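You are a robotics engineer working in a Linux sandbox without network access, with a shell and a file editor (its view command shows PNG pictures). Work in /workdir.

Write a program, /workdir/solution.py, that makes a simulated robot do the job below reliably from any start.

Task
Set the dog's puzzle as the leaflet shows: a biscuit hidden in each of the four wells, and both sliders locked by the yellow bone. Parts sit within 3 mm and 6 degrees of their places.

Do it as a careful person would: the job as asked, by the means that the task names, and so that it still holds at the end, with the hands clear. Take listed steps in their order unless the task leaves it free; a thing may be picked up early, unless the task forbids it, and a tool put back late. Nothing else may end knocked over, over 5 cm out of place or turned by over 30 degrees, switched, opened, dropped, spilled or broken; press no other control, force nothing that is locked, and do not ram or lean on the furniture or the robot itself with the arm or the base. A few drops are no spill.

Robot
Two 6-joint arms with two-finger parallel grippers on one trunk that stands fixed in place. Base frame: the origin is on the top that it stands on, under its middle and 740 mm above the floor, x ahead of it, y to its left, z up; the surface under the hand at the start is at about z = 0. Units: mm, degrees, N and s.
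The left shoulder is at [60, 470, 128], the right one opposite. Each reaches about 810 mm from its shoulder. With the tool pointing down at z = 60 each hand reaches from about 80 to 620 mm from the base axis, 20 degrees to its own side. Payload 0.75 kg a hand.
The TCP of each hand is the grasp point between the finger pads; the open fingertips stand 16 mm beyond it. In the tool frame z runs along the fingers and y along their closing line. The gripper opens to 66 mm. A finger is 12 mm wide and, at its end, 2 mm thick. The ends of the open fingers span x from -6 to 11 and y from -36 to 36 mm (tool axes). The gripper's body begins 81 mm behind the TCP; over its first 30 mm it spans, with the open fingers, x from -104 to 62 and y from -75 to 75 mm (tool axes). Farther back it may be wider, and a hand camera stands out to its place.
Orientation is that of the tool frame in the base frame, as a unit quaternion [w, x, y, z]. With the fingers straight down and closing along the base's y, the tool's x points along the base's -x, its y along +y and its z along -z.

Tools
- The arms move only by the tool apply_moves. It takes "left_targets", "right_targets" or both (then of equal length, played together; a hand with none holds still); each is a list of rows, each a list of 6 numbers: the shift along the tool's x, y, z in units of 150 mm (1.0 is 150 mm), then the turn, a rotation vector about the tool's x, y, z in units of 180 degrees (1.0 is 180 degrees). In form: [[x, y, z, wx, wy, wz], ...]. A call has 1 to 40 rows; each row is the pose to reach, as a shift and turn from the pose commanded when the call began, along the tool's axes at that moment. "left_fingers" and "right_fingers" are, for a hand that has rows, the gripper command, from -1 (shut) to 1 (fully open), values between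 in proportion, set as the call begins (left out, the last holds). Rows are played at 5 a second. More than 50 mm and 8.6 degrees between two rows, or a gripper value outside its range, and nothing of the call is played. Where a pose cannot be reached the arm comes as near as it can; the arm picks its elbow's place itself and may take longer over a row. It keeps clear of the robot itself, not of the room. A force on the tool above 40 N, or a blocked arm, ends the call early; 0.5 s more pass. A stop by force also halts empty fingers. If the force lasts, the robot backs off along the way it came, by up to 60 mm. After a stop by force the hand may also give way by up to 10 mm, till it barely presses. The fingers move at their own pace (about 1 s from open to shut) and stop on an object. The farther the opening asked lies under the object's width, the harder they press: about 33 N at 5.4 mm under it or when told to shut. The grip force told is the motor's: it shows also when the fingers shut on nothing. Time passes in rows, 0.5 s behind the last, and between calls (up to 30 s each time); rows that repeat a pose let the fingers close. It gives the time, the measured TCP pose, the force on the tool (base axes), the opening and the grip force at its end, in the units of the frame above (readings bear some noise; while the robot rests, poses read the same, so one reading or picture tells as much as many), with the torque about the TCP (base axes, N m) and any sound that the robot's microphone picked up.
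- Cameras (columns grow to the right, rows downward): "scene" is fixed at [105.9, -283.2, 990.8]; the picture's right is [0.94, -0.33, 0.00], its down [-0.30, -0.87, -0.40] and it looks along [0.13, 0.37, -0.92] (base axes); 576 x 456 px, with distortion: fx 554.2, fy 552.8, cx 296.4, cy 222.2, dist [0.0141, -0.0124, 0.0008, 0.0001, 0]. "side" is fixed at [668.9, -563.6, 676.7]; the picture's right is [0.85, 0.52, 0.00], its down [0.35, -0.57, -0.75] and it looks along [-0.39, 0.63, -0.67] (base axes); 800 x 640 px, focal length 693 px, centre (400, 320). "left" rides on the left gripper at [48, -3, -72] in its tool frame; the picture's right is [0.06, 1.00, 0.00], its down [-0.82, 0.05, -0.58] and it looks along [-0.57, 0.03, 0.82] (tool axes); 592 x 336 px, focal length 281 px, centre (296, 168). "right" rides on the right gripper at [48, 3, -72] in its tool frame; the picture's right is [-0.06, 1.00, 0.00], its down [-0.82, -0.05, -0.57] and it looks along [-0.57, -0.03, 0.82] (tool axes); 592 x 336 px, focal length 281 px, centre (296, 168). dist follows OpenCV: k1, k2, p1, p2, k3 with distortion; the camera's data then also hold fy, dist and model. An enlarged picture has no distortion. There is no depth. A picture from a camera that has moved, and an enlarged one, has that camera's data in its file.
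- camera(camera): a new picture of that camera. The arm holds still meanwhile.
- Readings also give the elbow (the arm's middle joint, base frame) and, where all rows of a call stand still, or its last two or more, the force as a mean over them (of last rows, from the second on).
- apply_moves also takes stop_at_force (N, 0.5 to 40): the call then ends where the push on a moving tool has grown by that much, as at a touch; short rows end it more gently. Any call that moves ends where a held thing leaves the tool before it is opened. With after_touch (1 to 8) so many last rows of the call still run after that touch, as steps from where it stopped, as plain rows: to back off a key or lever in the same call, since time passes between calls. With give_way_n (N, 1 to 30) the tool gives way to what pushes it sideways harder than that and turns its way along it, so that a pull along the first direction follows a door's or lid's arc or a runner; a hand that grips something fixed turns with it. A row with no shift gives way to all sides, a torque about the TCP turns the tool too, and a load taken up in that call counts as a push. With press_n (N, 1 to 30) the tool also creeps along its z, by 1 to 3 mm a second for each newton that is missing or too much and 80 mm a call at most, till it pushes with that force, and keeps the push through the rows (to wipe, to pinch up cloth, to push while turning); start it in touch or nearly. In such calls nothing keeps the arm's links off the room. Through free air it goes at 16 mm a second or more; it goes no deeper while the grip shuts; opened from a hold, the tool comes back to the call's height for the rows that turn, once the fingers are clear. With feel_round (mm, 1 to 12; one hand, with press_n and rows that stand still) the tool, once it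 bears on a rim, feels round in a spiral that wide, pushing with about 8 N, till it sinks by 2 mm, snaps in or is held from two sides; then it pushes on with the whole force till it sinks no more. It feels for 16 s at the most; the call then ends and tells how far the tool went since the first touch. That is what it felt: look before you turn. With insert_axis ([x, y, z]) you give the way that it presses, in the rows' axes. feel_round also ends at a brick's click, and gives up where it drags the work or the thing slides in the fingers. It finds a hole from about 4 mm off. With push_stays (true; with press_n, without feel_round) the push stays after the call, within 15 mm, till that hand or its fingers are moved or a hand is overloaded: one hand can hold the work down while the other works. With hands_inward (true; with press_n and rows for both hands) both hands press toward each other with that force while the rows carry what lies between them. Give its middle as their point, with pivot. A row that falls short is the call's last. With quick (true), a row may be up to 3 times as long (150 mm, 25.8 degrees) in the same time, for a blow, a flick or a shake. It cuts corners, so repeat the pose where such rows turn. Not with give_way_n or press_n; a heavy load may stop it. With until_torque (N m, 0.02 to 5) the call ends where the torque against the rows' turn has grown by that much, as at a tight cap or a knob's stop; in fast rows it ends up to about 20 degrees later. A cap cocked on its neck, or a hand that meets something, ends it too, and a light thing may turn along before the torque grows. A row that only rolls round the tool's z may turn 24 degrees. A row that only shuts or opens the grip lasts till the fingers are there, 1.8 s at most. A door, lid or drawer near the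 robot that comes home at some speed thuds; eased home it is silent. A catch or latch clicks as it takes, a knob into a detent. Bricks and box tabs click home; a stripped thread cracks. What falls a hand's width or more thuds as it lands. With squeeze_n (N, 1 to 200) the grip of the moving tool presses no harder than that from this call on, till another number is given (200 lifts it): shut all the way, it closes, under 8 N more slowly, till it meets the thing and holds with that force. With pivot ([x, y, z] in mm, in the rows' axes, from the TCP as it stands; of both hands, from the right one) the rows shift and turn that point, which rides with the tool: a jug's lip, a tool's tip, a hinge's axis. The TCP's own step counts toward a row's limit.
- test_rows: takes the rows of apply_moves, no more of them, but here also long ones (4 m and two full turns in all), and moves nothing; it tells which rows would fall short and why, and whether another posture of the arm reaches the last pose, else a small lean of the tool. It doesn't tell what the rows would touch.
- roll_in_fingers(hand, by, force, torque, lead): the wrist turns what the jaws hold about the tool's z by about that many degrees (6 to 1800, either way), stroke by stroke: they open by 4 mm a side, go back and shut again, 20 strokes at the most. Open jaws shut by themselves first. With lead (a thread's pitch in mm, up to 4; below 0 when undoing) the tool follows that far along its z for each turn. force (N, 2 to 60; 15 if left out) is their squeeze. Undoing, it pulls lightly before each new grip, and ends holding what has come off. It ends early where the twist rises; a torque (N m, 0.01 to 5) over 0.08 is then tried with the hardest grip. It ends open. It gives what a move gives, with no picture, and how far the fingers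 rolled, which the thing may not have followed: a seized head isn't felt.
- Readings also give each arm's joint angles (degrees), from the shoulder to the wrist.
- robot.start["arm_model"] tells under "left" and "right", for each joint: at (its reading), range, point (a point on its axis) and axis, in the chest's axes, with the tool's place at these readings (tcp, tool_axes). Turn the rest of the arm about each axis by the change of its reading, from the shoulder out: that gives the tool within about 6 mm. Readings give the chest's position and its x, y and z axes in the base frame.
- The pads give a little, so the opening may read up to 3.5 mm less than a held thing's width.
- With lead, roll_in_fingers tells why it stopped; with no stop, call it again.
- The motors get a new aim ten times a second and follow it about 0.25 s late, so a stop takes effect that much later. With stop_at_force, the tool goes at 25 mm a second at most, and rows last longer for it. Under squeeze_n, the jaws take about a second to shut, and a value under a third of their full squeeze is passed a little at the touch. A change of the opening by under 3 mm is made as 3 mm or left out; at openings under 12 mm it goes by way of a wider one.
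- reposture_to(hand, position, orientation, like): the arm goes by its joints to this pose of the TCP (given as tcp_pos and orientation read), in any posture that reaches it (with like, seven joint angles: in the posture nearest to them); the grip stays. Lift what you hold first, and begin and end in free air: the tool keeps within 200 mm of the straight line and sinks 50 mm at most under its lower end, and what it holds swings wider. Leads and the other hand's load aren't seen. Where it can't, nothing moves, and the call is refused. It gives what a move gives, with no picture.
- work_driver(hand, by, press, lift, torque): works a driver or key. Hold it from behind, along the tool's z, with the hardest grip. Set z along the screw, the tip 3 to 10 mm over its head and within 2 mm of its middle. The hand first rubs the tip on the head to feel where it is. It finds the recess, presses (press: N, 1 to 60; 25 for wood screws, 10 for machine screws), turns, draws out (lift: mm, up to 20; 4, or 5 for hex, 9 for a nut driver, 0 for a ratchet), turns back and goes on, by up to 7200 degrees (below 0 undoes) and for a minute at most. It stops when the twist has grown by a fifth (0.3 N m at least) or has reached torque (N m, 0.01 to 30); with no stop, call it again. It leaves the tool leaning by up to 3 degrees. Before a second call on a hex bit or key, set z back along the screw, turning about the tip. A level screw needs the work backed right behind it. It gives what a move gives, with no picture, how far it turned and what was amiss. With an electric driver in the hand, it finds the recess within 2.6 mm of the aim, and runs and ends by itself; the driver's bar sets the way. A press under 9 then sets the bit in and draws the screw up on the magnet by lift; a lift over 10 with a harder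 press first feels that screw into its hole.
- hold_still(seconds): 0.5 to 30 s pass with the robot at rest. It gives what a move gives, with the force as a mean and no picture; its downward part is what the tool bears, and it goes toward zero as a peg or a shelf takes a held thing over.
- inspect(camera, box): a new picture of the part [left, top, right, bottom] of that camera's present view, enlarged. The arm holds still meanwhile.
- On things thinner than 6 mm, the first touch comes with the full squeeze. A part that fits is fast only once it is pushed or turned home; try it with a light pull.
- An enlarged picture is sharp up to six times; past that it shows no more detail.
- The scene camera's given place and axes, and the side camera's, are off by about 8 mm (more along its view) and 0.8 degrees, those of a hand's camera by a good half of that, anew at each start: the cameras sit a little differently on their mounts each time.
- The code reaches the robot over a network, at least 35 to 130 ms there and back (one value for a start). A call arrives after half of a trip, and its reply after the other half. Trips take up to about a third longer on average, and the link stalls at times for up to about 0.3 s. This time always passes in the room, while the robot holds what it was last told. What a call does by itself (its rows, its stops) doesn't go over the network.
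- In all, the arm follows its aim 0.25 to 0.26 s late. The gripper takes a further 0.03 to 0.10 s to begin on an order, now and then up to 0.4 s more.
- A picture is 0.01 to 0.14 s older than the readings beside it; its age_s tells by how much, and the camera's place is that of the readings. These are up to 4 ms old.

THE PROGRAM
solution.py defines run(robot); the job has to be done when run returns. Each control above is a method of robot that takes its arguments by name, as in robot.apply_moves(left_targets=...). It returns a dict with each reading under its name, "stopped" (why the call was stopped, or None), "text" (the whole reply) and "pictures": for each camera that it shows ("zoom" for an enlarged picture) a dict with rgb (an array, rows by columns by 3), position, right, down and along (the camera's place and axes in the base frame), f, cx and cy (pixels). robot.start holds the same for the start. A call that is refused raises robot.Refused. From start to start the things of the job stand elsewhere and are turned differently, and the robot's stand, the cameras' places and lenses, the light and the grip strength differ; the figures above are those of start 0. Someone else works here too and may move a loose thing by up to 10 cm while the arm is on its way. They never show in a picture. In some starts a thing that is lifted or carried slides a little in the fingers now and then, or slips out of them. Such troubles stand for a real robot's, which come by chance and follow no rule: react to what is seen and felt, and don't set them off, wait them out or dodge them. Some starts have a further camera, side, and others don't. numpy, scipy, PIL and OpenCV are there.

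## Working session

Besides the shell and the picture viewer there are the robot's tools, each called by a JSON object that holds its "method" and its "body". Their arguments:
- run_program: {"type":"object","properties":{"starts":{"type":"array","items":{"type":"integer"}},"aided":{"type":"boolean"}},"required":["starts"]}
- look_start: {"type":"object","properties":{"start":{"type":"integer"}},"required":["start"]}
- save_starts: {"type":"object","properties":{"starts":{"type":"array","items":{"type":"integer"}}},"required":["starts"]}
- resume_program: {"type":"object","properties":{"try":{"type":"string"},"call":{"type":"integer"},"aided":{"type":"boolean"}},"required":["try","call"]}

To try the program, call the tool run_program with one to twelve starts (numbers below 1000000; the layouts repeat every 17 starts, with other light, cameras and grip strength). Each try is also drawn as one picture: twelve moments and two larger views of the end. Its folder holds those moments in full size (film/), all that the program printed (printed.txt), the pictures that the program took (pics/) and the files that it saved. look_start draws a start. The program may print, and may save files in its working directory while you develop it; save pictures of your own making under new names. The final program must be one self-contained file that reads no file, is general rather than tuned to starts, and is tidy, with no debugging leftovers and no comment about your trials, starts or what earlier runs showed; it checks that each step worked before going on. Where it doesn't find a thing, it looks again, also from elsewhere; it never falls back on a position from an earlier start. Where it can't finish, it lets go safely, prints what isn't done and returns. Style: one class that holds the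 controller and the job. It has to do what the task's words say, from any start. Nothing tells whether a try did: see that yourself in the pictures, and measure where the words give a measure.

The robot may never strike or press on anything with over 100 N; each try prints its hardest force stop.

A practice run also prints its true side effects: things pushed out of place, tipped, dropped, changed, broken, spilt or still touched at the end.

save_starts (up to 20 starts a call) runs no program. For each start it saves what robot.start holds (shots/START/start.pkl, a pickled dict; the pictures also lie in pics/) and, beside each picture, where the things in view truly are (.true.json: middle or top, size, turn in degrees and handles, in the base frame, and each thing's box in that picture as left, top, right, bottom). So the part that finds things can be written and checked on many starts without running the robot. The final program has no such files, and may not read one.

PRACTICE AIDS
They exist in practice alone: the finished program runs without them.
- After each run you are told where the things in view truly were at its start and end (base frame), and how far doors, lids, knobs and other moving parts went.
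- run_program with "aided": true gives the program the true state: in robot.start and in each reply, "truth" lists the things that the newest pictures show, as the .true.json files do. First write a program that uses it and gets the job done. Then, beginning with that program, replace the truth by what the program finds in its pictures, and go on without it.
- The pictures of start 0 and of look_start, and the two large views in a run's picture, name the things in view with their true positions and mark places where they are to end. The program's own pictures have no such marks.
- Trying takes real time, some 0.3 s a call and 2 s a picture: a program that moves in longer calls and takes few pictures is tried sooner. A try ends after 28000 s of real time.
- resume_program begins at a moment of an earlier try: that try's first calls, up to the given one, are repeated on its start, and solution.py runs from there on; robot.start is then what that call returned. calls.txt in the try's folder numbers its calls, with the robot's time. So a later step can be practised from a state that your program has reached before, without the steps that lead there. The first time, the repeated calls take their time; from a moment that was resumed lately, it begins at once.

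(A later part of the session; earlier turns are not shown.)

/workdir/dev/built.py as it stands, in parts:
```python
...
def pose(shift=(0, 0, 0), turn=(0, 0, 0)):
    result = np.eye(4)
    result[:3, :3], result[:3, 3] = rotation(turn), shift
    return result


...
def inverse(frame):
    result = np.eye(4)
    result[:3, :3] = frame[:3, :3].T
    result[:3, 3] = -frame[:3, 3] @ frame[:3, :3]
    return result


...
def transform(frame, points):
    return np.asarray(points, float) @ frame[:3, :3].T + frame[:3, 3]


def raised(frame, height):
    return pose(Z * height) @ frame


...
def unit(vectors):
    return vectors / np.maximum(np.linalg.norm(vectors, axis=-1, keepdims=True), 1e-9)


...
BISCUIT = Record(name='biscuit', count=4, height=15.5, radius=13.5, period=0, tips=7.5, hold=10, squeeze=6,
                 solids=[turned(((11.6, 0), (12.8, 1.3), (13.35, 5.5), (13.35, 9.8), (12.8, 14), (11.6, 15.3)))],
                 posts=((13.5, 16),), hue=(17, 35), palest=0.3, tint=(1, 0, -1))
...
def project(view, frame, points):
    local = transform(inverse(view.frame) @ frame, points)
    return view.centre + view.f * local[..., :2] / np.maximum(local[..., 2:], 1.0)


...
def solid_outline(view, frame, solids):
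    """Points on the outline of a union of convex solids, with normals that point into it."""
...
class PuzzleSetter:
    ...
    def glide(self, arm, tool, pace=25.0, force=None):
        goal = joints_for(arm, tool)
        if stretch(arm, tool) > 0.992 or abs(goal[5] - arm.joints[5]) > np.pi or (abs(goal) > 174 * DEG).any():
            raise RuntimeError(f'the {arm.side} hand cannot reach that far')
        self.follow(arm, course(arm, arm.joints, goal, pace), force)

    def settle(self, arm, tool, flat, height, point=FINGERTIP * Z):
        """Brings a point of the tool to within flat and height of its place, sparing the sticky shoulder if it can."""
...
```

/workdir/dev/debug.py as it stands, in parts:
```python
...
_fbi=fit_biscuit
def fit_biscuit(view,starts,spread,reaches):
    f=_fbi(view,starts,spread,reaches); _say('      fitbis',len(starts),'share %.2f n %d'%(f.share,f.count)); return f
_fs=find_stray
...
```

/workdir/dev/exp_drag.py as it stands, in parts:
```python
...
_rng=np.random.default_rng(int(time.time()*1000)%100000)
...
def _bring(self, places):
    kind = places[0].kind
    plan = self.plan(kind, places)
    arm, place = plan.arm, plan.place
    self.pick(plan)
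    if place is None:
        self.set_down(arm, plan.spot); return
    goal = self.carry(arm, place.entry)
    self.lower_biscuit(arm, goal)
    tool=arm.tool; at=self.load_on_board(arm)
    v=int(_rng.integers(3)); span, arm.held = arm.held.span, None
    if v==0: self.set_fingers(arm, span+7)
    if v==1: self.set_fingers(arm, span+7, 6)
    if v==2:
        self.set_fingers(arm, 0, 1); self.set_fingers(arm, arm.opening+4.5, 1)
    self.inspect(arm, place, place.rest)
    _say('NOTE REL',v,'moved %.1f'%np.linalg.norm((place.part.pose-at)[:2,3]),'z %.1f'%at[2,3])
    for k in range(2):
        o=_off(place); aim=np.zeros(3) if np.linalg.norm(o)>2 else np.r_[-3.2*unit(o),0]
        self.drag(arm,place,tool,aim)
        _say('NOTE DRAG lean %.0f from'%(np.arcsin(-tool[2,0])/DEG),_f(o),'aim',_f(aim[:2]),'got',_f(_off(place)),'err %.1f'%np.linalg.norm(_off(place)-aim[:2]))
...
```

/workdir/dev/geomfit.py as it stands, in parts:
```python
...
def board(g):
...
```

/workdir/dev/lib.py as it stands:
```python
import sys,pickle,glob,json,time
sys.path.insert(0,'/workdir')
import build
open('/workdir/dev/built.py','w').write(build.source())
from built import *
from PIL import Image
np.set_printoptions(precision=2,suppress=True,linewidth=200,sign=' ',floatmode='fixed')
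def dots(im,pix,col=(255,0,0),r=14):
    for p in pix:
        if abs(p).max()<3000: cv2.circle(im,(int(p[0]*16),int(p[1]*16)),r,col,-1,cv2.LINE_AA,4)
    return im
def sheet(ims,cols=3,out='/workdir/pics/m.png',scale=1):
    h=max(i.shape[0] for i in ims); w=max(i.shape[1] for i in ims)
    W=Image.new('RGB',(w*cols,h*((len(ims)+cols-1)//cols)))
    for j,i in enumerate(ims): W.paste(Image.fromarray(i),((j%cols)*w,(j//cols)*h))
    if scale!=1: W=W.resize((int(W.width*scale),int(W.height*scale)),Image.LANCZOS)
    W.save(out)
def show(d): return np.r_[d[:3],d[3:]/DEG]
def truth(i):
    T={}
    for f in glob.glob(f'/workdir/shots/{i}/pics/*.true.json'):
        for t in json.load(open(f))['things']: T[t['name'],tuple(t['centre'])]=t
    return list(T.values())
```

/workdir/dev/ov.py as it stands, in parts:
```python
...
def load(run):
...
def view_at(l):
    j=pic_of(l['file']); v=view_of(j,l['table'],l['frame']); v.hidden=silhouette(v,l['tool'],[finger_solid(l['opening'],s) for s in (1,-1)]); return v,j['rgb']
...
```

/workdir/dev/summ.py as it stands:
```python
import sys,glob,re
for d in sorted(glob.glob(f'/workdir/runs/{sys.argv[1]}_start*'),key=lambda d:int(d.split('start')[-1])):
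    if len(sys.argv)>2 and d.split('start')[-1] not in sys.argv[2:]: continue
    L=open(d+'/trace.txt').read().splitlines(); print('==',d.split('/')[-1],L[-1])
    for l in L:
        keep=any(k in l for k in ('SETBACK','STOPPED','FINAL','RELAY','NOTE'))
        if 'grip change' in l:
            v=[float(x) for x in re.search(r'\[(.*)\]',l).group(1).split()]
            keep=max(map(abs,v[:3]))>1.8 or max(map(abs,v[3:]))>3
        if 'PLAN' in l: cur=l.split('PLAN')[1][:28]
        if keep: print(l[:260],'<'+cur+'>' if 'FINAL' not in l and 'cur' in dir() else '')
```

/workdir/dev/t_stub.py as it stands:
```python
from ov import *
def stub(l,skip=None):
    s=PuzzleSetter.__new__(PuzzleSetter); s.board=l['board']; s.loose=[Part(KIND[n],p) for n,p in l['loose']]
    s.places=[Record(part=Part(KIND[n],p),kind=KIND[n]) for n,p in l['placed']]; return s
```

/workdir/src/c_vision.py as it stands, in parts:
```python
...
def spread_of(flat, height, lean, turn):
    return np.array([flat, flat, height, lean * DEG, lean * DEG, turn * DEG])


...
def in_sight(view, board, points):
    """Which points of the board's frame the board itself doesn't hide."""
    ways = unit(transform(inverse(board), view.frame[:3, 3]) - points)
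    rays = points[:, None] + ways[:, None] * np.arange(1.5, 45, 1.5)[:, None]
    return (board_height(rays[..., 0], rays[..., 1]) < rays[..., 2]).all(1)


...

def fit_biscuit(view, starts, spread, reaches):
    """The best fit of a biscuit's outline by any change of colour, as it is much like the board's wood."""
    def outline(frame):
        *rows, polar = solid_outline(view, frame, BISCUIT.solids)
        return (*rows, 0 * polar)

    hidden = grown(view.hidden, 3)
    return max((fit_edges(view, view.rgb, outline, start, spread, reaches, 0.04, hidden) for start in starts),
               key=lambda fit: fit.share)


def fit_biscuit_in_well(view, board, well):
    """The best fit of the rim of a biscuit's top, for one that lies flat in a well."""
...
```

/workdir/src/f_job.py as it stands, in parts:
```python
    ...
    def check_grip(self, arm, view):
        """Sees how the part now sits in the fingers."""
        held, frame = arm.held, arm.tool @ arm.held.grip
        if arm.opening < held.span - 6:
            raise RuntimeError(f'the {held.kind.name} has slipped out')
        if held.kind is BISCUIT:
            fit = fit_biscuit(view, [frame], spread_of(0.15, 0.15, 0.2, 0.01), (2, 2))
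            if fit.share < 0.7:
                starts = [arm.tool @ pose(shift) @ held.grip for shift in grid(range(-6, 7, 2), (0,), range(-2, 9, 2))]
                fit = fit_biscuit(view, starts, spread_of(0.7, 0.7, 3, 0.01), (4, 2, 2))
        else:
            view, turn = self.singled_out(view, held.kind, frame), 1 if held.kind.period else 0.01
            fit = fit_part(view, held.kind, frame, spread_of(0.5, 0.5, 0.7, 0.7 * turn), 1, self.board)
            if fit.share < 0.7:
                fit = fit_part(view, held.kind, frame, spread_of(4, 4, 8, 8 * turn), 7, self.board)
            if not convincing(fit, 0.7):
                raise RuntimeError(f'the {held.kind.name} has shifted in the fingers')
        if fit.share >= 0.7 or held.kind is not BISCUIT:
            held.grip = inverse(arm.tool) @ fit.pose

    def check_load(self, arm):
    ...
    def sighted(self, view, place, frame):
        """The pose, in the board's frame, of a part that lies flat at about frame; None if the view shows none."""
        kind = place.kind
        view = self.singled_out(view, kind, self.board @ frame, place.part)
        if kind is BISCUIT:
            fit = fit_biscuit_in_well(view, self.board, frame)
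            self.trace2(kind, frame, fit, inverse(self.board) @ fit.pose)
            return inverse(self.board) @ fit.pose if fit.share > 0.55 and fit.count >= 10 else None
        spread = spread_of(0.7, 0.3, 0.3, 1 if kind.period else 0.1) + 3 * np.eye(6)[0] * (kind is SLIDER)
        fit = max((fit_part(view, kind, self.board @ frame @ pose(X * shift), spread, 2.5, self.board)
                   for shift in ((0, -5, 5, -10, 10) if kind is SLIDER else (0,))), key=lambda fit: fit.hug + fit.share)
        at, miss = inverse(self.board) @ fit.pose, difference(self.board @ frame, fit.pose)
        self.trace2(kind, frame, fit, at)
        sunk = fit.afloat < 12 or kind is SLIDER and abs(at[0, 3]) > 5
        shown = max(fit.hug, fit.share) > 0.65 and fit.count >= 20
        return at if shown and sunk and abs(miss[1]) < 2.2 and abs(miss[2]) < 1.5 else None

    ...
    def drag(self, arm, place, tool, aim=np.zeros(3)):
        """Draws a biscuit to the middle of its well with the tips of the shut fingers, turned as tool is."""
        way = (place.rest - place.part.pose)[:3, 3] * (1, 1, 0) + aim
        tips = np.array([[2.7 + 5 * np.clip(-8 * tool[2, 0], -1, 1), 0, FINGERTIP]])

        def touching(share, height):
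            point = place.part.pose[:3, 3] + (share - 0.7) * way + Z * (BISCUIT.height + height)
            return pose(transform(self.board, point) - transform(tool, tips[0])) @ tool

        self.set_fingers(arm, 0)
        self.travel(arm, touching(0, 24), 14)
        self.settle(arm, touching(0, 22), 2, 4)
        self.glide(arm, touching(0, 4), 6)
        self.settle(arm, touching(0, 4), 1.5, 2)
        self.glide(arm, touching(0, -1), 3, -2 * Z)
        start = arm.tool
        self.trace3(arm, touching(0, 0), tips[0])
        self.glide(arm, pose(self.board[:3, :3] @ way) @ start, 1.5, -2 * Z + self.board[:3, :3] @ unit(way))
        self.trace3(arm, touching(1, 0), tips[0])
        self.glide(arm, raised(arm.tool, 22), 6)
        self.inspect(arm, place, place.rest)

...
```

```bash
cd /workdir && python3 dev/summ.py 017 | cut -c1-110 | grep -v FINAL
```

```text
== 017_start0  287  419.4 END cpu 55
  67  108.5 NOTE REL 0 moved 0.4 z 21.4 < biscuit left [261 240] -> [>
  71  115.4 NOTE   tip [-1.2 -1.1 0.2] < biscuit left [261 240] -> [>
  72  117.2 NOTE   tip [-3.5 3.9 0.7] < biscuit left [261 240] -> [>
  77  123.2 NOTE DRAG lean 1 from [1.4 -0.9] aim [-2.7 1.7] got [-1.5 2.9] err 1.7 < biscuit left [261 240] ->
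  81  129.9 NOTE   tip [-0.2 0.8 0.3] < biscuit left [261 240] -> [>
  82  131.4 NOTE   tip [2.9 -3.1 0.4] < biscuit left [261 240] -> [>
  87  137.5 NOTE DRAG lean 1 from [-1.5 2.9] aim [0.0 0.0] got [2.8 -2.8] err 4.0 < biscuit left [261 240] -> 
 116  174.0 NOTE REL 1 moved 1.1 z 26.1 < biscuit left [164 223] -> [>
 121  182.4 NOTE   tip [-1.1 -0.2 0.1] < biscuit left [164 223] -> [>
 122  184.0 NOTE   tip [-0.9 -2.2 0.4] < biscuit left [164 223] -> [>
 127  190.1 NOTE DRAG lean 10 from [0.1 0.2] aim [-1.7 -2.7] got [-1.0 -3.5] err 1.1 < biscuit left [164 223] 
 131  196.8 NOTE   tip [-0.8 0.5 -0.0] < biscuit left [164 223] -> [>
 132  198.4 NOTE   tip [-3.3 3.8 0.3] < biscuit left [164 223] -> [>
 137  204.5 NOTE DRAG lean 10 from [-1.0 -3.5] aim [0.0 0.0] got [-1.5 3.4] err 3.7 < biscuit left [164 223] -
 162  239.1     grip change [2.0 6.9 -7.0 -1.7 0.6 0.0] 25.5 < biscuit right [192 35] -> [>
 173  250.4 NOTE REL 2 moved 3.7 z 24.9 < biscuit right [192 35] -> [>
 186  268.9 NOTE   tip [-1.0 1.8 8.8] < biscuit right [192 35] -> [>
 187  270.8 NOTE   tip [0.1 -2.7 11.9] < biscuit right [192 35] -> [>
 198  284.3 SETBACK in inspect : the biscuit under the second slider does not lie in its place < biscuit right
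 251  357.3 SETBACK in inspect : the biscuit under the second slider does not lie in its place < biscuit right
 260  372.6 NOTE stray biscuit ('[408.7 -13.0 28.2]', 'tilt 13 share 0.74 match 0.71 hug 0.27') true [10.7 -84
 260  372.6 SETBACK in plan : neither hand can bring a biscuit to its place < biscuit right [164 108] -> >
 264  378.8 SETBACK in plan : neither hand can bring a biscuit to its place < biscuit right [164 108] -> >
 266  378.8 SETBACK in plan : neither hand can bring a biscuit to its place < biscuit right [164 108] -> >
 268  378.8 SETBACK in plan : neither hand can bring a biscuit to its place < biscuit right [164 108] -> >
 270  378.8 SETBACK in plan : neither hand can bring a biscuit to its place < biscuit right [164 108] -> >
 272  378.8 SETBACK in plan : neither hand can bring a biscuit to its place < biscuit right [164 108] -> >
 274  378.8 SETBACK in plan : neither hand can bring a biscuit to its place < biscuit right [164 108] -> >
 276  378.8 SETBACK in plan : neither hand can bring a biscuit to its place < biscuit right [164 108] -> >
 278  378.8 SETBACK in plan : neither hand can bring a biscuit to its place < biscuit right [164 108] -> >
 280  378.8 SETBACK in plan : neither hand can bring a biscuit to its place < biscuit right [164 108] -> >
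 282  378.8 SETBACK in plan : neither hand can bring a biscuit to its place < biscuit right [164 108] -> >
 284  378.8 SETBACK in plan : neither hand can bring a biscuit to its place < biscuit right [164 108] -> >
== 017_start1  275  385.4 END cpu 17
  63   98.3     grip change [-0.2 6.3 -5.9 -5.0 -0.1 0.0] 25.1 < biscuit right [1 -150] -> [>
  71  106.5 NOTE REL 2 moved 5.6 z 18.1 < biscuit right [1 -150] -> [>
  79  117.4 NOTE   tip [-1.5 -0.5 0.8] < biscuit right [1 -150] -> [>
  80  118.9 NOTE   tip [-4.0 3.0 1.2] < biscuit right [1 -150] -> [>
  85  124.7 NOTE DRAG lean 10 from [0.6 -0.7] aim [-2.1 2.5] got [-1.7 4.1] err 1.7 < biscuit right [1 -150] -
  91  133.5 NOTE   tip [-0.9 -0.8 0.7] < biscuit right [1 -150] -> [>
  92  135.1 NOTE   tip [5.0 -6.8 1.2] < biscuit right [1 -150] -> [>
  97  140.9 NOTE DRAG lean 10 from [-1.7 4.1] aim [0.0 0.0] got [3.4 -1.8] err 3.9 < biscuit right [1 -150] ->
 130  177.4 NOTE REL 1 moved 0.5 z 23.5 < biscuit right [256 -255] ->>
 134  184.1 NOTE   tip [0.1 -0.3 1.2] < biscuit right [256 -255] ->>
 135  185.6 NOTE   tip [-3.4 1.4 1.4] < biscuit right [256 -255] ->>
 140  192.1 NOTE DRAG lean 20 from [0.7 -1.1] aim [-1.7 2.7] got [-2.8 2.6] err 1.1 < biscuit right [256 -255]
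 144  198.6 NOTE   tip [0.0 0.2 1.4] < biscuit right [256 -255] ->>
 145  200.2 NOTE   tip [5.5 -3.9 1.6] < biscuit right [256 -255] ->>
 150  206.6 NOTE DRAG lean 20 from [-2.8 2.6] aim [0.0 0.0] got [3.4 -1.3] err 3.7 < biscuit right [256 -255] 
 188  248.9 NOTE REL 2 moved 1.5 z 29.1 < biscuit right [312 -193] ->>
 192  255.8 NOTE   tip [-0.3 -1.0 1.3] < biscuit right [312 -193] ->>
 193  257.3 NOTE   tip [-4.3 2.2 1.6] < biscuit right [312 -193] ->>
 198  263.7 NOTE DRAG lean 17 from [2.5 -0.4] aim [0.0 0.0] got [-2.3 3.0] err 3.8 < biscuit right [312 -193] 
 202  270.6 NOTE   tip [0.7 0.8 1.0] < biscuit right [312 -193] ->>
 203  272.2 NOTE   tip [3.5 -5.6 1.3] < biscuit right [312 -193] ->>
 208  278.6 NOTE DRAG lean 17 from [-2.3 3.0] aim [0.0 0.0] got [2.0 -3.2] err 3.7 < biscuit right [312 -193] 
 213  289.1 SETBACK in pick : the biscuit is no longer where it was < biscuit right [10 -211] -> >
 250  345.2 NOTE REL 0 moved 1.7 z 25.0 < biscuit right [73 -236] -> >
 255  353.4 NOTE   tip [0.3 -1.5 1.7] < biscuit right [73 -236] -> >
 256  355.2 NOTE   tip [-5.6 2.1 1.7] < biscuit right [73 -236] -> >
 261  362.0 NOTE DRAG lean 29 from [1.5 -0.9] aim [-2.7 1.7] got [-3.2 2.0] err 0.6 < biscuit right [73 -236] 
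 266  370.4 NOTE   tip [0.6 -0.2 1.6] < biscuit right [73 -236] -> >
 267  372.0 NOTE   tip [7.6 -6.3 1.9] < biscuit right [73 -236] -> >
 272  379.2 NOTE DRAG lean 29 from [-3.2 2.0] aim [0.0 0.0] got [3.4 -1.7] err 3.8 < biscuit right [73 -236] -
== 017_start4  274  400.1 END cpu 16
  58  100.0 NOTE REL 1 moved 2.4 z 25.4 < biscuit left [354 58] -> [5>
  66  116.2 NOTE   tip [0.1 -0.6 0.6] < biscuit left [354 58] -> [5>
  67  117.6 NOTE   tip [-2.4 -1.0 0.8] < biscuit left [354 58] -> [5>
  72  124.8 NOTE DRAG lean 10 from [1.5 -1.9] aim [0.0 0.0] got [-1.9 -0.5] err 1.9 < biscuit left [354 58] ->
  79  136.7 NOTE   tip [0.0 -1.1 1.2] < biscuit left [354 58] -> [5>
  80  138.5 NOTE   tip [7.2 3.2 2.8] < biscuit left [354 58] -> [5>
  85  144.8 NOTE DRAG lean 10 from [-1.9 -0.5] aim [3.1 0.8] got [1.2 2.3] err 2.4 < biscuit left [354 58] -> 
 121  186.6 NOTE REL 0 moved 1.2 z 28.2 < biscuit left [388 207] -> [>
 125  193.3 NOTE   tip [0.8 -0.3 0.9] < biscuit left [388 207] -> [>
 126  195.3 NOTE   tip [-0.4 -1.6 1.2] < biscuit left [388 207] -> [>
 131  201.3 NOTE DRAG lean 19 from [-0.1 0.9] aim [0.3 -3.2] got [-1.6 -3.0] err 1.9 < biscuit left [388 207] 
 136  208.6 NOTE   tip [-0.2 -0.3 1.1] < biscuit left [388 207] -> [>
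 137  210.0 NOTE   tip [5.8 1.8 1.6] < biscuit left [388 207] -> [>
 142  216.2 NOTE DRAG lean 19 from [-1.6 -3.0] aim [0.0 0.0] got [3.4 1.7] err 3.8 < biscuit left [388 207] ->
 187  272.4 NOTE REL 2 moved 3.7 z 25.4 < biscuit right [433 19] -> [>
 192  280.1 NOTE   tip [0.7 0.1 0.5] < biscuit right [433 19] -> [>
 193  281.7 NOTE   tip [2.8 -1.3 1.1] < biscuit right [433 19] -> [>
 198  287.8 NOTE DRAG lean 19 from [-3.6 0.2] aim [0.0 0.0] got [1.9 -1.5] err 2.4 < biscuit right [433 19] ->
 203  295.7 NOTE   tip [0.7 0.2 0.3] < biscuit right [433 19] -> [>
 204  297.1 NOTE   tip [0.5 -0.1 0.2] < biscuit right [433 19] -> [>
 209  303.1 NOTE DRAG lean 19 from [1.9 -1.5] aim [0.0 0.0] got [-1.7 0.6] err 1.8 < biscuit right [433 19] ->
 248  352.3 NOTE REL 0 moved 1.4 z 26.5 < biscuit left [285 183] -> [>
 255  365.4 NOTE   tip [0.8 -2.1 1.4] < biscuit left [285 183] -> [>
 256  366.6 NOTE   tip [6.3 -3.6 1.5] < biscuit left [285 183] -> [>
 261  374.4 NOTE DRAG lean 20 from [-2.2 -0.1] aim [0.0 0.0] got [2.6 -1.8] err 3.2 < biscuit left [285 183] -
 265  383.9 NOTE   tip [0.2 -0.2 1.2] < biscuit left [285 183] -> [>
 266  385.7 NOTE   tip [-5.6 -1.6 1.5] < biscuit left [285 183] -> [>
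 271  393.9 NOTE DRAG lean 20 from [2.6 -1.8] aim [0.0 0.0] got [-3.4 0.1] err 3.4 < biscuit left [285 183] ->
== 017_start16  266  386.8 END cpu 14
  60   89.8 NOTE REL 2 moved 0.9 z 23.7 < biscuit left [324 29] -> [->
  64   96.5 NOTE   tip [-0.8 0.4 0.4] < biscuit left [324 29] -> [->
  65   98.0 NOTE   tip [-0.5 -1.6 0.4] < biscuit left [324 29] -> [->
  70  103.9 NOTE DRAG lean 10 from [0.7 1.1] aim [-1.8 -2.7] got [-0.4 -3.6] err 1.7 < biscuit left [324 29] -
  75  111.6 NOTE   tip [0.3 0.8 0.2] < biscuit left [324 29] -> [->
  76  113.2 NOTE   tip [0.5 4.0 0.3] < biscuit left [324 29] -> [->
  81  119.0 NOTE DRAG lean 10 from [-0.4 -3.6] aim [0.0 0.0] got [1.5 3.9] err 4.2 < biscuit left [324 29] -> 
 111  159.1 NOTE REL 2 moved 1.1 z 25.3 < biscuit left [167 -91] -> [>
 115  165.6 NOTE   tip [-0.6 -0.6 0.4] < biscuit left [167 -91] -> [>
 116  167.2 NOTE   tip [-1.0 6.2 0.9] < biscuit left [167 -91] -> [>
 121  173.0 NOTE DRAG lean 20 from [-0.5 -1.1] aim [1.3 2.9] got [0.4 3.4] err 0.9 < biscuit left [167 -91] ->
 125  179.6 NOTE   tip [-0.5 2.1 0.6] < biscuit left [167 -91] -> [>
 126  180.9 NOTE   tip [0.5 -0.8 0.5] < biscuit left [167 -91] -> [>
 131  186.9 NOTE DRAG lean 20 from [0.4 3.4] aim [0.0 0.0] got [1.0 -3.9] err 4.1 < biscuit left [167 -91] -> 
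 146  209.9     grip change [-0.1 0.1 -2.7 -2.7 -1.2 -0.0] 25.2 < biscuit left [394 -68] -> [>
 161  225.5 NOTE REL 0 moved 1.2 z 21.2 < biscuit left [394 -68] -> [>
 168  235.8 NOTE   tip [-0.1 1.5 0.3] < biscuit left [394 -68] -> [>
 169  237.3 NOTE   tip [0.1 6.2 0.6] < biscuit left [394 -68] -> [>
 174  243.3 NOTE DRAG lean 27 from [0.3 -0.4] aim [-2.1 2.4] got [-0.4 3.5] err 2.0 < biscuit left [394 -68] -
 178  250.1 NOTE   tip [-0.5 0.2 1.1] < biscuit left [394 -68] -> [>
 179  251.6 NOTE   tip [-0.1 -0.5 0.6] < biscuit left [394 -68] -> [>
 184  257.7 NOTE DRAG lean 27 from [-0.4 3.5] aim [0.0 0.0] got [0.1 -1.6] err 1.6 < biscuit left [394 -68] ->
 184  257.7 PLAN biscuit right [14 -121] -> [150 0] RELAY yaw 135 lean 0 cost 9.3 < biscuit right [14 -121] ->
 239  348.7 NOTE REL 2 moved 3.6 z 23.1 < biscuit left [150 -1] -> [5>
 247  359.9 NOTE   tip [-0.1 0.1 -0.1] < biscuit left [150 -1] -> [5>
 248  361.4 NOTE   tip [4.5 -5.4 3.5] < biscuit left [150 -1] -> [5>
 253  367.1 NOTE DRAG lean -0 from [-1.5 3.2] aim [0.0 0.0] got [0.4 1.5] err 1.5 < biscuit left [150 -1] -> [
 257  373.6 NOTE   tip [-0.4 0.7 0.0] < biscuit left [150 -1] -> [5>
 258  375.4 NOTE   tip [0.8 -4.7 0.3] < biscuit left [150 -1] -> [5>
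 263  381.0 NOTE DRAG lean -0 from [0.4 1.5] aim [-0.8 -3.1] got [1.2 -3.4] err 2.0 < biscuit left [150 -1] ->
```

```bash
cd /workdir && awk '$1>=140 && $1<=200' runs/017_start0/trace.txt | cut -c1-170; echo; awk '$1>=45 && $1<=72' runs/017_start1/trace.txt | cut -c1-170; cat dev/ov.py dev/crop.py dev/crop2.py
```

```text
 140  214.7       travel 36 miss [-3.3 -3.3 -4.6] low 72 stretch 0.80
 142  216.7       travel 16 miss [-0.3 0.0 -1.7] low 26 stretch 0.83
 143  216.7       fit biscuit share 1.00 n 106 match 0.98 seen 1.00 [0.5 -0.3 -0.4 0.0 0.0 -0.0]
 144  217.9     settle True 0 calls miss [-0.6 0.8 -2.0] [0.1 -0.1 -0.3]
 145  219.5       glide 7 miss [-1.5 -3.6 -3.1] stretch 0.82
 146  219.5       fit biscuit share 1.00 n 117 match 0.98 seen 1.00 [-0.1 -0.1 0.3 0.1 -0.1 -0.0]
 147  220.9     settle True 1 calls miss [-0.1 0.1 0.0] [-0.2 0.3 0.0]
 150  224.2       fit biscuit share 1.00 n 80 match 0.99 seen 0.93 [1.4 -0.4 -0.0 0.1 -0.0 0.0]
 150  224.2   picked span 25.5 grip err [0.3 -0.9 0.1 0.1 -0.3 -0.1]
 151  226.3       glide 18 miss [-0.5 1.2 -7.7] stretch 0.86
 152  229.0       travel 28 miss [1.3 0.3 0.5] low 95 stretch 0.83
 153  229.0       fitbis 1 share 0.96 n 79
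 153  229.0     grip change [-0.1 -0.1 -0.0 0.1 -0.0 -0.0] 25.5
 153  229.0       boardfit share 1.00 n 437 [0.1 0.1 0.1 0.1 0.1 0.1]
 153  229.0     board True [0.2 -0.4 0.2 -0.1 0.1 0.2]
 154  231.2       travel 14 miss [-0.4 -1.9 -0.4] low 43 stretch 0.83
 155  232.4       glide 10 miss [0.2 -0.8 0.1] stretch 0.83
 155  232.4     settle True 1 calls miss [0.3 -0.8 0.1] [0.1 -0.1 0.3]
 156  232.4       fitbis 1 share 0.95 n 77
 156  232.4     grip change [0.1 -0.0 0.0 0.0 0.0 -0.0] 25.5
 156  232.4       boardfit share 0.98 n 326 [0.1 0.1 0.1 0.1 0.1 0.0]
 156  232.4     board True [0.5 0.5 0.3 -0.0 0.0 -0.0]
 157  234.2       glide 4 miss [0.6 -1.1 0.6] stretch 0.82
 161  239.1     settle True 4 calls miss [-0.9 -0.2 -0.8] [-0.3 0.2 -0.1]
 162  239.1       fitbis 1 share 0.65 n 53
 162  239.1       fitbis 42 share 0.72 n 58
 162  239.1     grip change [2.0 6.9 -7.0 -1.7 0.6 0.0] 25.5
 162  239.1       boardfit share 0.98 n 291 [0.1 0.1 0.1 0.0 0.1 0.1]
 162  239.1     board True [-0.0 0.0 0.3 -0.0 0.1 -0.0]
 163  240.5       glide 10 miss [1.4 0.2 1.0] stretch 0.81
 165  243.0     settle True 3 calls miss [0.2 0.3 0.9] [0.2 -0.1 -0.1]
 166  243.0       fitbis 1 share 0.72 n 58
 166  243.0     grip change [0.0 0.0 0.0 -0.0 0.0 -0.0] 25.5
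 166  243.0       boardfit share 0.98 n 319 [0.1 0.1 0.1 0.1 0.1 0.1]
 166  243.0     board True [-0.2 -0.2 0.3 -0.0 0.0 -0.0]
 166  243.0     release at [0.4 1.0 0.9] rot [0.1 0.1 -0.1] way None lead [-0.2 -1.9 -0.0 0.3 -0.7 -0.3]
 170  247.8       glide 18 miss [0.3 0.5 0.7] stretch 0.82
 172  250.4       travel 20 miss [-0.5 0.2 1.6] low 87 stretch 0.79
 173  250.4       boardfit share 0.99 n 604 [0.1 0.1 0.1 0.1 0.1 0.0]
 173  250.4     board True [-0.1 -0.2 0.0 -0.1 0.0 0.1]
 173  250.4   INSPECT biscuit share 0.68 n 27 hug 0.00 afloat 0 [-2.0 3.8 0.0 -0.0 -0.0 0.0] true [-1.5 -0.9 5.0] tilt 90 yaw 0
 173  250.4 NOTE REL 2 moved 3.7 z 24.9
 175  254.2       travel 14 miss [-2.4 -2.6 -3.9] low 46 stretch 0.83
 176  255.5     settle True 1 calls miss [1.8 0.6 -1.2] [-0.1 -0.3 -0.4]
 177  257.1       glide 6 miss [2.6 1.5 5.1] stretch 0.83
 184  265.9       glide 10 miss [2.2 1.2 5.0] stretch 0.83
 185  267.1     settle False 8 calls miss [2.1 1.2 4.8] [1.1 -0.6 0.0]
 186  268.9 NOTE   tip [-1.0 1.8 8.8]
 187  270.8 NOTE   tip [0.1 -2.7 11.9]
 188  272.6       glide 6 miss [-4.5 -1.1 -10.0] stretch 0.83
 189  273.8       glide 18 miss [-0.9 -1.5 -2.7] stretch 0.84
 191  276.9       travel 20 miss [-4.1 -1.2 -2.0] low 84 stretch 0.81
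 192  276.9       boardfit share 0.99 n 584 [0.1 0.1 0.1 0.1 0.1 0.1]
 192  276.9     board True [-0.3 -0.1 0.2 -0.1 0.1 -0.0]
 192  276.9   INSPECT biscuit share 0.35 n 13 hug 0.00 afloat 0 [-0.9 2.8 0.0 -0.0 0.0 -0.0] true [-2.4 0.2 5.0] tilt 90 yaw -0
 193  279.7       travel 36 miss [0.0 0.3 -18.6] low 109 stretch 0.92
 195  280.5       boardfit share 0.97 n 573 [0.1 0.1 0.1 0.1 0.1 0.0]
 195  280.5     board True [-0.4 0.7 -0.0 -0.2 0.1 -0.0]
 195  280.5   INSPECT biscuit share 0.55 n 22 hug 0.00 afloat 0 [-2.2 -0.4 -0.0 -0.0 -0.0 -0.0] true [-2.4 0.2 5.0] tilt 90 yaw -0
 196  283.5       travel 36 miss [-1.6 -0.7 -1.2] low 125 stretch 0.92
 198  284.3       boardfit share 0.98 n 556 [0.1 0.1 0.1 0.1 0.1 0.0]
 198  284.3     board True [-0.2 -0.4 -0.6 -0.1 -0.0 -0.0]
 198  284.3   INSPECT biscuit share 0.47 n 19 hug 0.00 afloat 0 [-2.7 -0.0 -0.0 0.0 -0.0 0.0] true [-2.4 0.2 5.0] tilt 90 yaw -0
 198  284.3 SETBACK in inspect : the biscuit under the second slider does not lie in its place
 200  291.4       travel 36 miss [-2.0 -0.9 7.9] low 255 stretch 0.64

  45   83.0       fitbis 1 share 0.97 n 85
  45   83.0     grip change [0.1 -0.1 0.0 0.1 0.0 -0.0] 25.1
  45   83.0       boardfit share 0.99 n 394 [0.1 0.1 0.1 0.1 0.1 0.1]
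  45   83.0     board True [0.0 -0.5 -0.1 -0.1 -0.0 -0.1]
  46   84.8       travel 14 miss [1.3 -0.7 -4.1] low 39 stretch 0.85
  47   85.9     settle True 1 calls miss [1.0 0.4 0.7] [0.3 -0.1 -0.1]
  48   85.9       fitbis 1 share 0.91 n 80
  48   85.9     grip change [0.0 -0.1 0.1 0.0 0.0 0.0] 25.1
  48   85.9       boardfit share 0.96 n 311 [0.1 0.1 0.1 0.0 0.1 0.0]
  48   85.9     board True [-0.3 -0.5 0.5 -0.1 -0.1 -0.0]
  50   88.3     settle True 2 calls miss [0.7 -0.1 -0.7] [-0.2 -0.3 0.2]
  51   88.3       fitbis 1 share 0.98 n 86
  51   88.3     grip change [0.0 -0.0 0.1 0.0 0.0 -0.0] 25.1
  51   88.3       boardfit share 0.96 n 317 [0.1 0.1 0.1 0.0 0.1 0.0]
  51   88.3     board True [-0.0 0.1 0.3 -0.0 -0.1 0.0]
  54   91.8     settle True 3 calls miss [-0.5 0.0 -0.1] [-0.1 0.3 -0.2]
  55   91.8       fitbis 1 share 0.99 n 87
  55   91.8     grip change [0.0 -0.1 0.1 0.0 0.0 -0.0] 25.1
  55   91.8       boardfit share 0.96 n 311 [0.1 0.1 0.1 0.0 0.1 0.0]
  55   91.8     board True [0.2 -0.1 0.5 -0.0 -0.1 0.0]
  56   93.4       glide 4 miss [0.7 -2.1 -1.1] stretch 0.84
  58   95.7     settle True 2 calls miss [0.3 -0.2 -0.8] [-0.2 -0.0 -0.2]
  59   95.7       fitbis 1 share 0.64 n 56
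  59   95.7       fitbis 42 share 0.65 n 57
  59   95.7     grip change [0.0 0.0 0.0 0.0 0.0 0.0] 25.1
  59   95.7       boardfit share 0.96 n 280 [0.1 0.1 0.1 0.0 0.1 0.0]
  59   95.7     board True [0.0 0.2 0.2 -0.0 -0.1 -0.0]
  60   97.0     settle True 1 calls miss [0.2 -0.3 -0.8] [-0.3 0.3 -0.3]
  61   97.0       fitbis 1 share 0.61 n 54
  61   97.0       fitbis 42 share 0.66 n 56
  61   97.0     grip change [0.0 0.0 0.0 0.0 0.0 0.0] 25.1
  61   97.0       boardfit share 0.97 n 282 [0.1 0.1 0.1 0.0 0.1 0.0]
  61   97.0     board True [-0.2 -0.0 0.5 -0.0 -0.1 -0.0]
  62   98.3     settle True 1 calls miss [0.4 -0.1 -1.0] [-0.3 0.3 -0.3]
  63   98.3       fitbis 1 share 0.65 n 57
  63   98.3       fitbis 42 share 0.71 n 60
  63   98.3     grip change [-0.2 6.3 -5.9 -5.0 -0.1 0.0] 25.1
  63   98.3       boardfit share 0.97 n 283 [0.1 0.1 0.1 0.0 0.1 0.0]
  63   98.3     board True [0.1 -0.0 0.4 -0.0 -0.1 0.0]
  63   98.3     release at [2.3 4.7 -6.9] rot [-5.2 1.5 -0.3] way None lead [-0.3 -0.2 -0.5 0.1 -0.9 -0.1]
  67  102.8       glide 18 miss [-1.0 -0.2 -9.4] stretch 0.86
  69  105.1       glide 18 miss [-0.3 -0.1 -3.9] stretch 0.87
  70  106.5       travel 20 miss [0.5 2.4 1.9] low 89 stretch 0.83
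  71  106.5       boardfit share 0.99 n 610 [0.1 0.1 0.1 0.1 0.1 0.0]
  71  106.5     board True [0.3 0.4 -0.0 -0.0 -0.1 -0.0]
  71  106.5   INSPECT biscuit share 0.91 n 31 hug 0.00 afloat 0 [0.6 -0.7 -0.0 -0.0 0.0 0.0] true [0.7 -1.5 0.0] tilt 0 yaw -0
  71  106.5 NOTE REL 2 moved 5.6 z 18.1
from lib import *
KIND={k.name:k for k in KINDS}
def load(run):
    d=f'/workdir/runs/{run}'; L=pickle.load(open(d+'/looks.pkl','rb'))
    files=sorted(glob.glob(d+'/pics/*_left.png')+glob.glob(d+'/pics/*_right.png'))
    out={}
    calls=[l.split() for l in open(d+'/calls.txt')]
    allp=sorted(f for f in glob.glob(d+'/pics/*.png') if not f.split('/')[-1].startswith('000'))
    cams=[int(c[0]) for c in calls if c[-1]=='camera']
    m=dict(zip(cams,allp))
    for l in L:
        l['file']=m[l['call']]; out[l['call']]=l
    return out,m
def pic_of(f):
    j=json.load(open(f[:-4]+'.json')); j['rgb']=np.array(Image.open(f).convert('RGB')); return j
def view_at(l):
    j=pic_of(l['file']); v=view_of(j,l['table'],l['frame']); v.hidden=silhouette(v,l['tool'],[finger_solid(l['opening'],s) for s in (1,-1)]); return v,j['rgb']
def draw(l):
    v,im=view_at(l); im=im.copy()
    if l['board'] is not None: dots(im,project(v,l['board'],BOARD_EDGES[in_sight(v,l['board'],BOARD_EDGES[:,:3]),:3]),(255,0,255),10)
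    things=[(n,p,(0,255,255)) for n,p in l['loose']]+[(n,l['board']@p,(0,0,0)) for n,p in l['placed']]
    if l['held']: things.append((l['held'][0],l['tool']@l['held'][1],(255,255,255)))
    for n,p,c in things:
        if transform(inverse(v.frame),p[:3,3])[2]>30: dots(im,solid_outline(v,p,KIND[n].solids)[1],c,11)
    cv2.putText(im,str(l['call']),(5,20),0,0.6,(255,0,0),2)
    return im
if __name__=='__main__':
    ims=[]
    for a in sys.argv[1:]:
        if 'start' in a: L,m=load(a)
        else: ims.append(draw(L[int(a)]))
    sheet(ims,3,scale=0.85 if len(ims)>2 else 1)
from ov import *
from t_stub import stub
ims=[]
for a in sys.argv[1:]:
    if 'start' in a: L,m=load(a); continue
    l=L[int(a)]; v,im=view_at(l); s=stub(l)
    b=fit_board(s.without(v,s.on_board()),levelled(l['board']),spread_of(8,1,.3,4),(14,9,6,4,2,2)); s.board=b.pose
    part=s.placed[-1]; kind=part.kind; fr=s.board@part.pose
    spread = spread_of(0.7, 0.3, 0.3, 1 if kind.period else 0.1) + 4 * np.eye(6)[0] * (kind is SLIDER)
    v2=s.singled_out(v,kind,fr,part); f=fit_part(v2,kind,fr,spread,4 if kind is SLIDER else 2.5,s.board)
    o=solid_outline(v,f.pose,kind.solids); ok=in_sight(v,s.board,transform(inverse(s.board)@f.pose,o[0]))
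    ctr=project(v,f.pose,Z*10).astype(int)
    for src in (im,np.dstack([np.clip(colour_contrast(v,kind)*300,0,255).astype(np.uint8)]*3)):
        big=cv2.resize(src,None,fx=2,fy=2,interpolation=cv2.INTER_CUBIC); dots(big,o[1][ok]*2+.5,(255,0,0),14); big=cv2.copyMakeBorder(big,200,200,200,200,0); r=150
        ims.append(big[ctr[1]*2+200-r:ctr[1]*2+200+r,ctr[0]*2+200-r:ctr[0]*2+200+r].copy())
sheet(ims[::2]+ims[1::2],len(ims)//2)
from ov import *
ims=[]
for a in sys.argv[2:]:
    if 'start' in a: L,m=load(a); continue
    l=L[int(a)]; v,im=view_at(l); kind=[k for k in KINDS if k.name.startswith(sys.argv[1])][0]
    P=[p for n,p in l['loose'] if n==kind.name]; P=min(P,key=lambda p:np.linalg.norm(p[:3,3]-l['tool'][:3,3]))
    f=fit_part(v,kind,levelled(P),spread_of(10,.8,.3,10),5); print(a,'share %.2f match %.2f hug %.2f'%(f.share,f.match,f.hug))
    o=solid_outline(v,f.pose,kind.solids); ctr=project(v,f.pose,Z*10).astype(int)
    for src in (im,np.dstack([np.clip(colour_contrast(v,kind)*400,0,255).astype(np.uint8)]*3),np.dstack([colour_mask(v,kind).astype(np.uint8)*255]*3)):
        big=cv2.resize(src,None,fx=1.5,fy=1.5,interpolation=cv2.INTER_CUBIC); dots(big,o[1]*1.5+.25,(255,0,0),12); big=cv2.copyMakeBorder(big,200,200,200,200,0); r=130; c=(ctr*1.5).astype(int)
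        ims.append(big[c[1]+200-r:c[1]+200+r,c[0]+200-r:c[0]+200+r].copy())
sheet(ims[::3]+ims[1::3]+ims[2::3],len(ims)//3)
```

```bash
cd /workdir/dev && cat > crop3.py <<'E'
from ov import *
ims=[]
for a in sys.argv[1:]:
    if 'start' in a: L,m=load(a); continue
    l=L[int(a)]; v,im=view_at(l)
    P=l['tool']@l['held'][1] if l['held'] else l['board']@l['placed'][-1][1]
    ctr=project(v,P,Z*8).astype(int); k=3
    big=cv2.resize(im,None,fx=k,fy=k,interpolation=cv2.INTER_CUBIC)
    dots(big,solid_outline(v,P,BISCUIT.solids)[1][::3]*k+1,(0,255,255),12); big=cv2.copyMakeBorder(big,300,300,300,300,0); r=170; c=ctr*k
    ims.append(big[c[1]+300-r:c[1]+300+r,c[0]+300-r:c[0]+300+r].copy())
sheet(ims,4)
E
python3 crop3.py 017_start0 156 162 173 195 017_start1 55 59 63 71
```

```text
(no output)
```

View /workdir/pics/m.png

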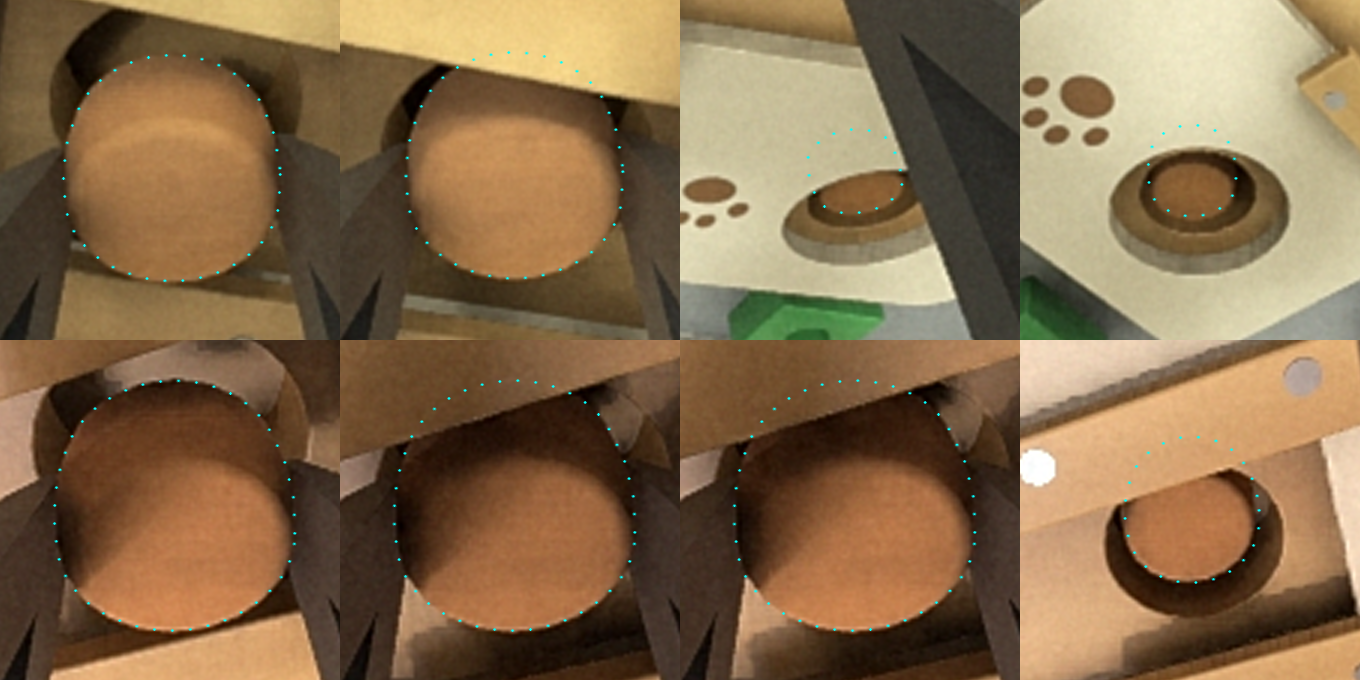

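```bash
cd /workdir && python3 - <<'E'
p='src/c_vision.py'; s=open(p).read()
s=s.replace('''def fit_biscuit(view, starts, spread, reaches):''','''def fit_biscuit(view, board, starts, spread, reaches):''')
s=s.replace('''        *rows, polar = solid_outline(view, frame, BISCUIT.solids)
        return (*rows, 0 * polar)
''','''        points, pixels, normals, polar = solid_outline(view, frame, BISCUIT.solids)
        seen = in_sight(view, board, transform(raised(inverse(board) @ frame, -1), points))
        return points[seen], pixels[seen], normals[seen], 0 * polar[seen]
''')
s=s.replace('''               key=lambda fit: fit.share)


def fit_biscuit_in_well''','''               key=lambda fit: fit.share * fit.count)


def fit_biscuit_in_well''')
open(p,'w').write(s)
p='src/f_job.py'; s=open(p).read()
s=s.replace("fit = fit_biscuit(view, [frame],","fit = fit_biscuit(view, self.board, [frame],")
s=s.replace("""                fit = fit_biscuit(view, starts, spread_of(0.7, 0.7, 3, 0.01), (4, 2, 2))
""","""                fit = fit_biscuit(view, self.board, starts, spread_of(0.7, 0.7, 3, 0.01), (4, 2, 2))
                if fit.share < 0.85:
                    return
""")
s=s.replace("""        if fit.share >= 0.7 or held.kind is not BISCUIT:
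            held.grip = inverse(arm.tool) @ fit.pose
""","""        held.grip = inverse(arm.tool) @ fit.pose
""")
s=s.replace("""        self.glide(arm, pose(self.board[:3, :3] @ way) @ start, 1.5, -2 * Z + self.board[:3, :3] @ unit(way))
""","""        lead = arm.lead.copy()
        self.settle(arm, pose(self.board[:3, :3] @ way - 0.7 * Z) @ start, 0.8, 2.5)
        arm.lead = lead
""")
s=s.replace("fit.share > 0.55 and fit.count >= 10","fit.share > 0.72 and fit.count >= 10")
open(p,'w').write(s)
p='dev/debug.py'; s=open(p).read()
s=s.replace("def fit_biscuit(view,starts,spread,reaches):\n    f=_fbi(view,starts,spread,reaches)","def fit_biscuit(view,board,starts,spread,reaches):\n    f=_fbi(view,board,starts,spread,reaches)")
open(p,'w').write(s)
p='dev/exp_drag.py'; s=open(p).read()
s=s.replace("v=int(_rng.integers(3))","v=int(_rng.integers(2))")
open(p,'w').write(s)
E
cat dev/t_bis.py | head -30; python3 build.py dev/debug.py dev/exp_drag.py
```

```text
from ov import *
import built
TOP=oval_edge((0,0,15.0),12.2,12.2,40,-1)
def fit_top(v,b,well):
    def outline(frame):
        e=TOP[in_sight(v,b,transform(inverse(b)@frame,TOP[:,:3]))]
        return edge_outline(v,frame,e)
    return max((fit_edges(v,v.rgb,outline,b@well@pose(s),spread_of(2.5,.2,.2,.1),(3,2,2),0.05,grown(v.hidden,3)) for s in [0*X,*turned(((2.2,0),),count=6)]),key=lambda f:f.count)
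ims=[];neg=[];pos=[]
for run in sys.argv[1:]:
    L,m=load(run)
    for line in open(f'/workdir/runs/{run}/trace.txt'):
        if 'INSPECT bis' not in line: continue
        c=int(line.split()[0]); l=L[c]; n,p=l['placed'][-1]
        v,im=view_at(l)
        b=fit_board(v,levelled(l['board']),spread_of(8,1,.3,4),(20,14,9,6,4,2,2)).pose
        full=[tuple(q[:2,3]) for _,q in l['placed']]
        for w in WELLS:
            f=fit_top(v,b,pose((*w,9))); d=difference(b@pose((*w,9)),f.pose)
            pts=turned(((7,15.3),(3,15.3)),count=8); ok=in_sight(v,b,transform(inverse(b)@f.pose,pts)); px=project(v,f.pose,pts)[ok]
            if len(px): px=px[sample(grown(v.hidden,3),px,1)==0]
            ring=project(v,b,grid((-20,20),(0,10,75),(37,))); cream=np.median(sample(v.value,ring))
            st=[np.median(sample(a,px)) for a in (v.hue,v.value/cream)] if len(px)>2 else [0,0]
            (pos if tuple(w) in full else neg).append([f.share,f.count,np.hypot(*d[:2]),*st,len(px)])
            if tuple(w)==full[-1]:
                prev=max(k for k in L if k<c and L[k]['held']); lp=L[prev]
                print(run[-6:],c,'share %.2f n %d'%(f.share,f.count),d[:2],line.split('true')[1].split(']')[0],'tool x in board',(inverse(b)@lp['tool'])[:2,0],'lean %.0f'%(180-tilt(lp['tool'])/DEG))
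pos=np.array(pos);neg=np.array(neg)
print('full'); print(np.percentile(pos[pos[:,5]>2],[0,5,25,50,95],axis=0)); print('empty'); print(np.percentile(neg[neg[:,5]>2],[5,50,75,95,100],axis=0))
1713 lines
```

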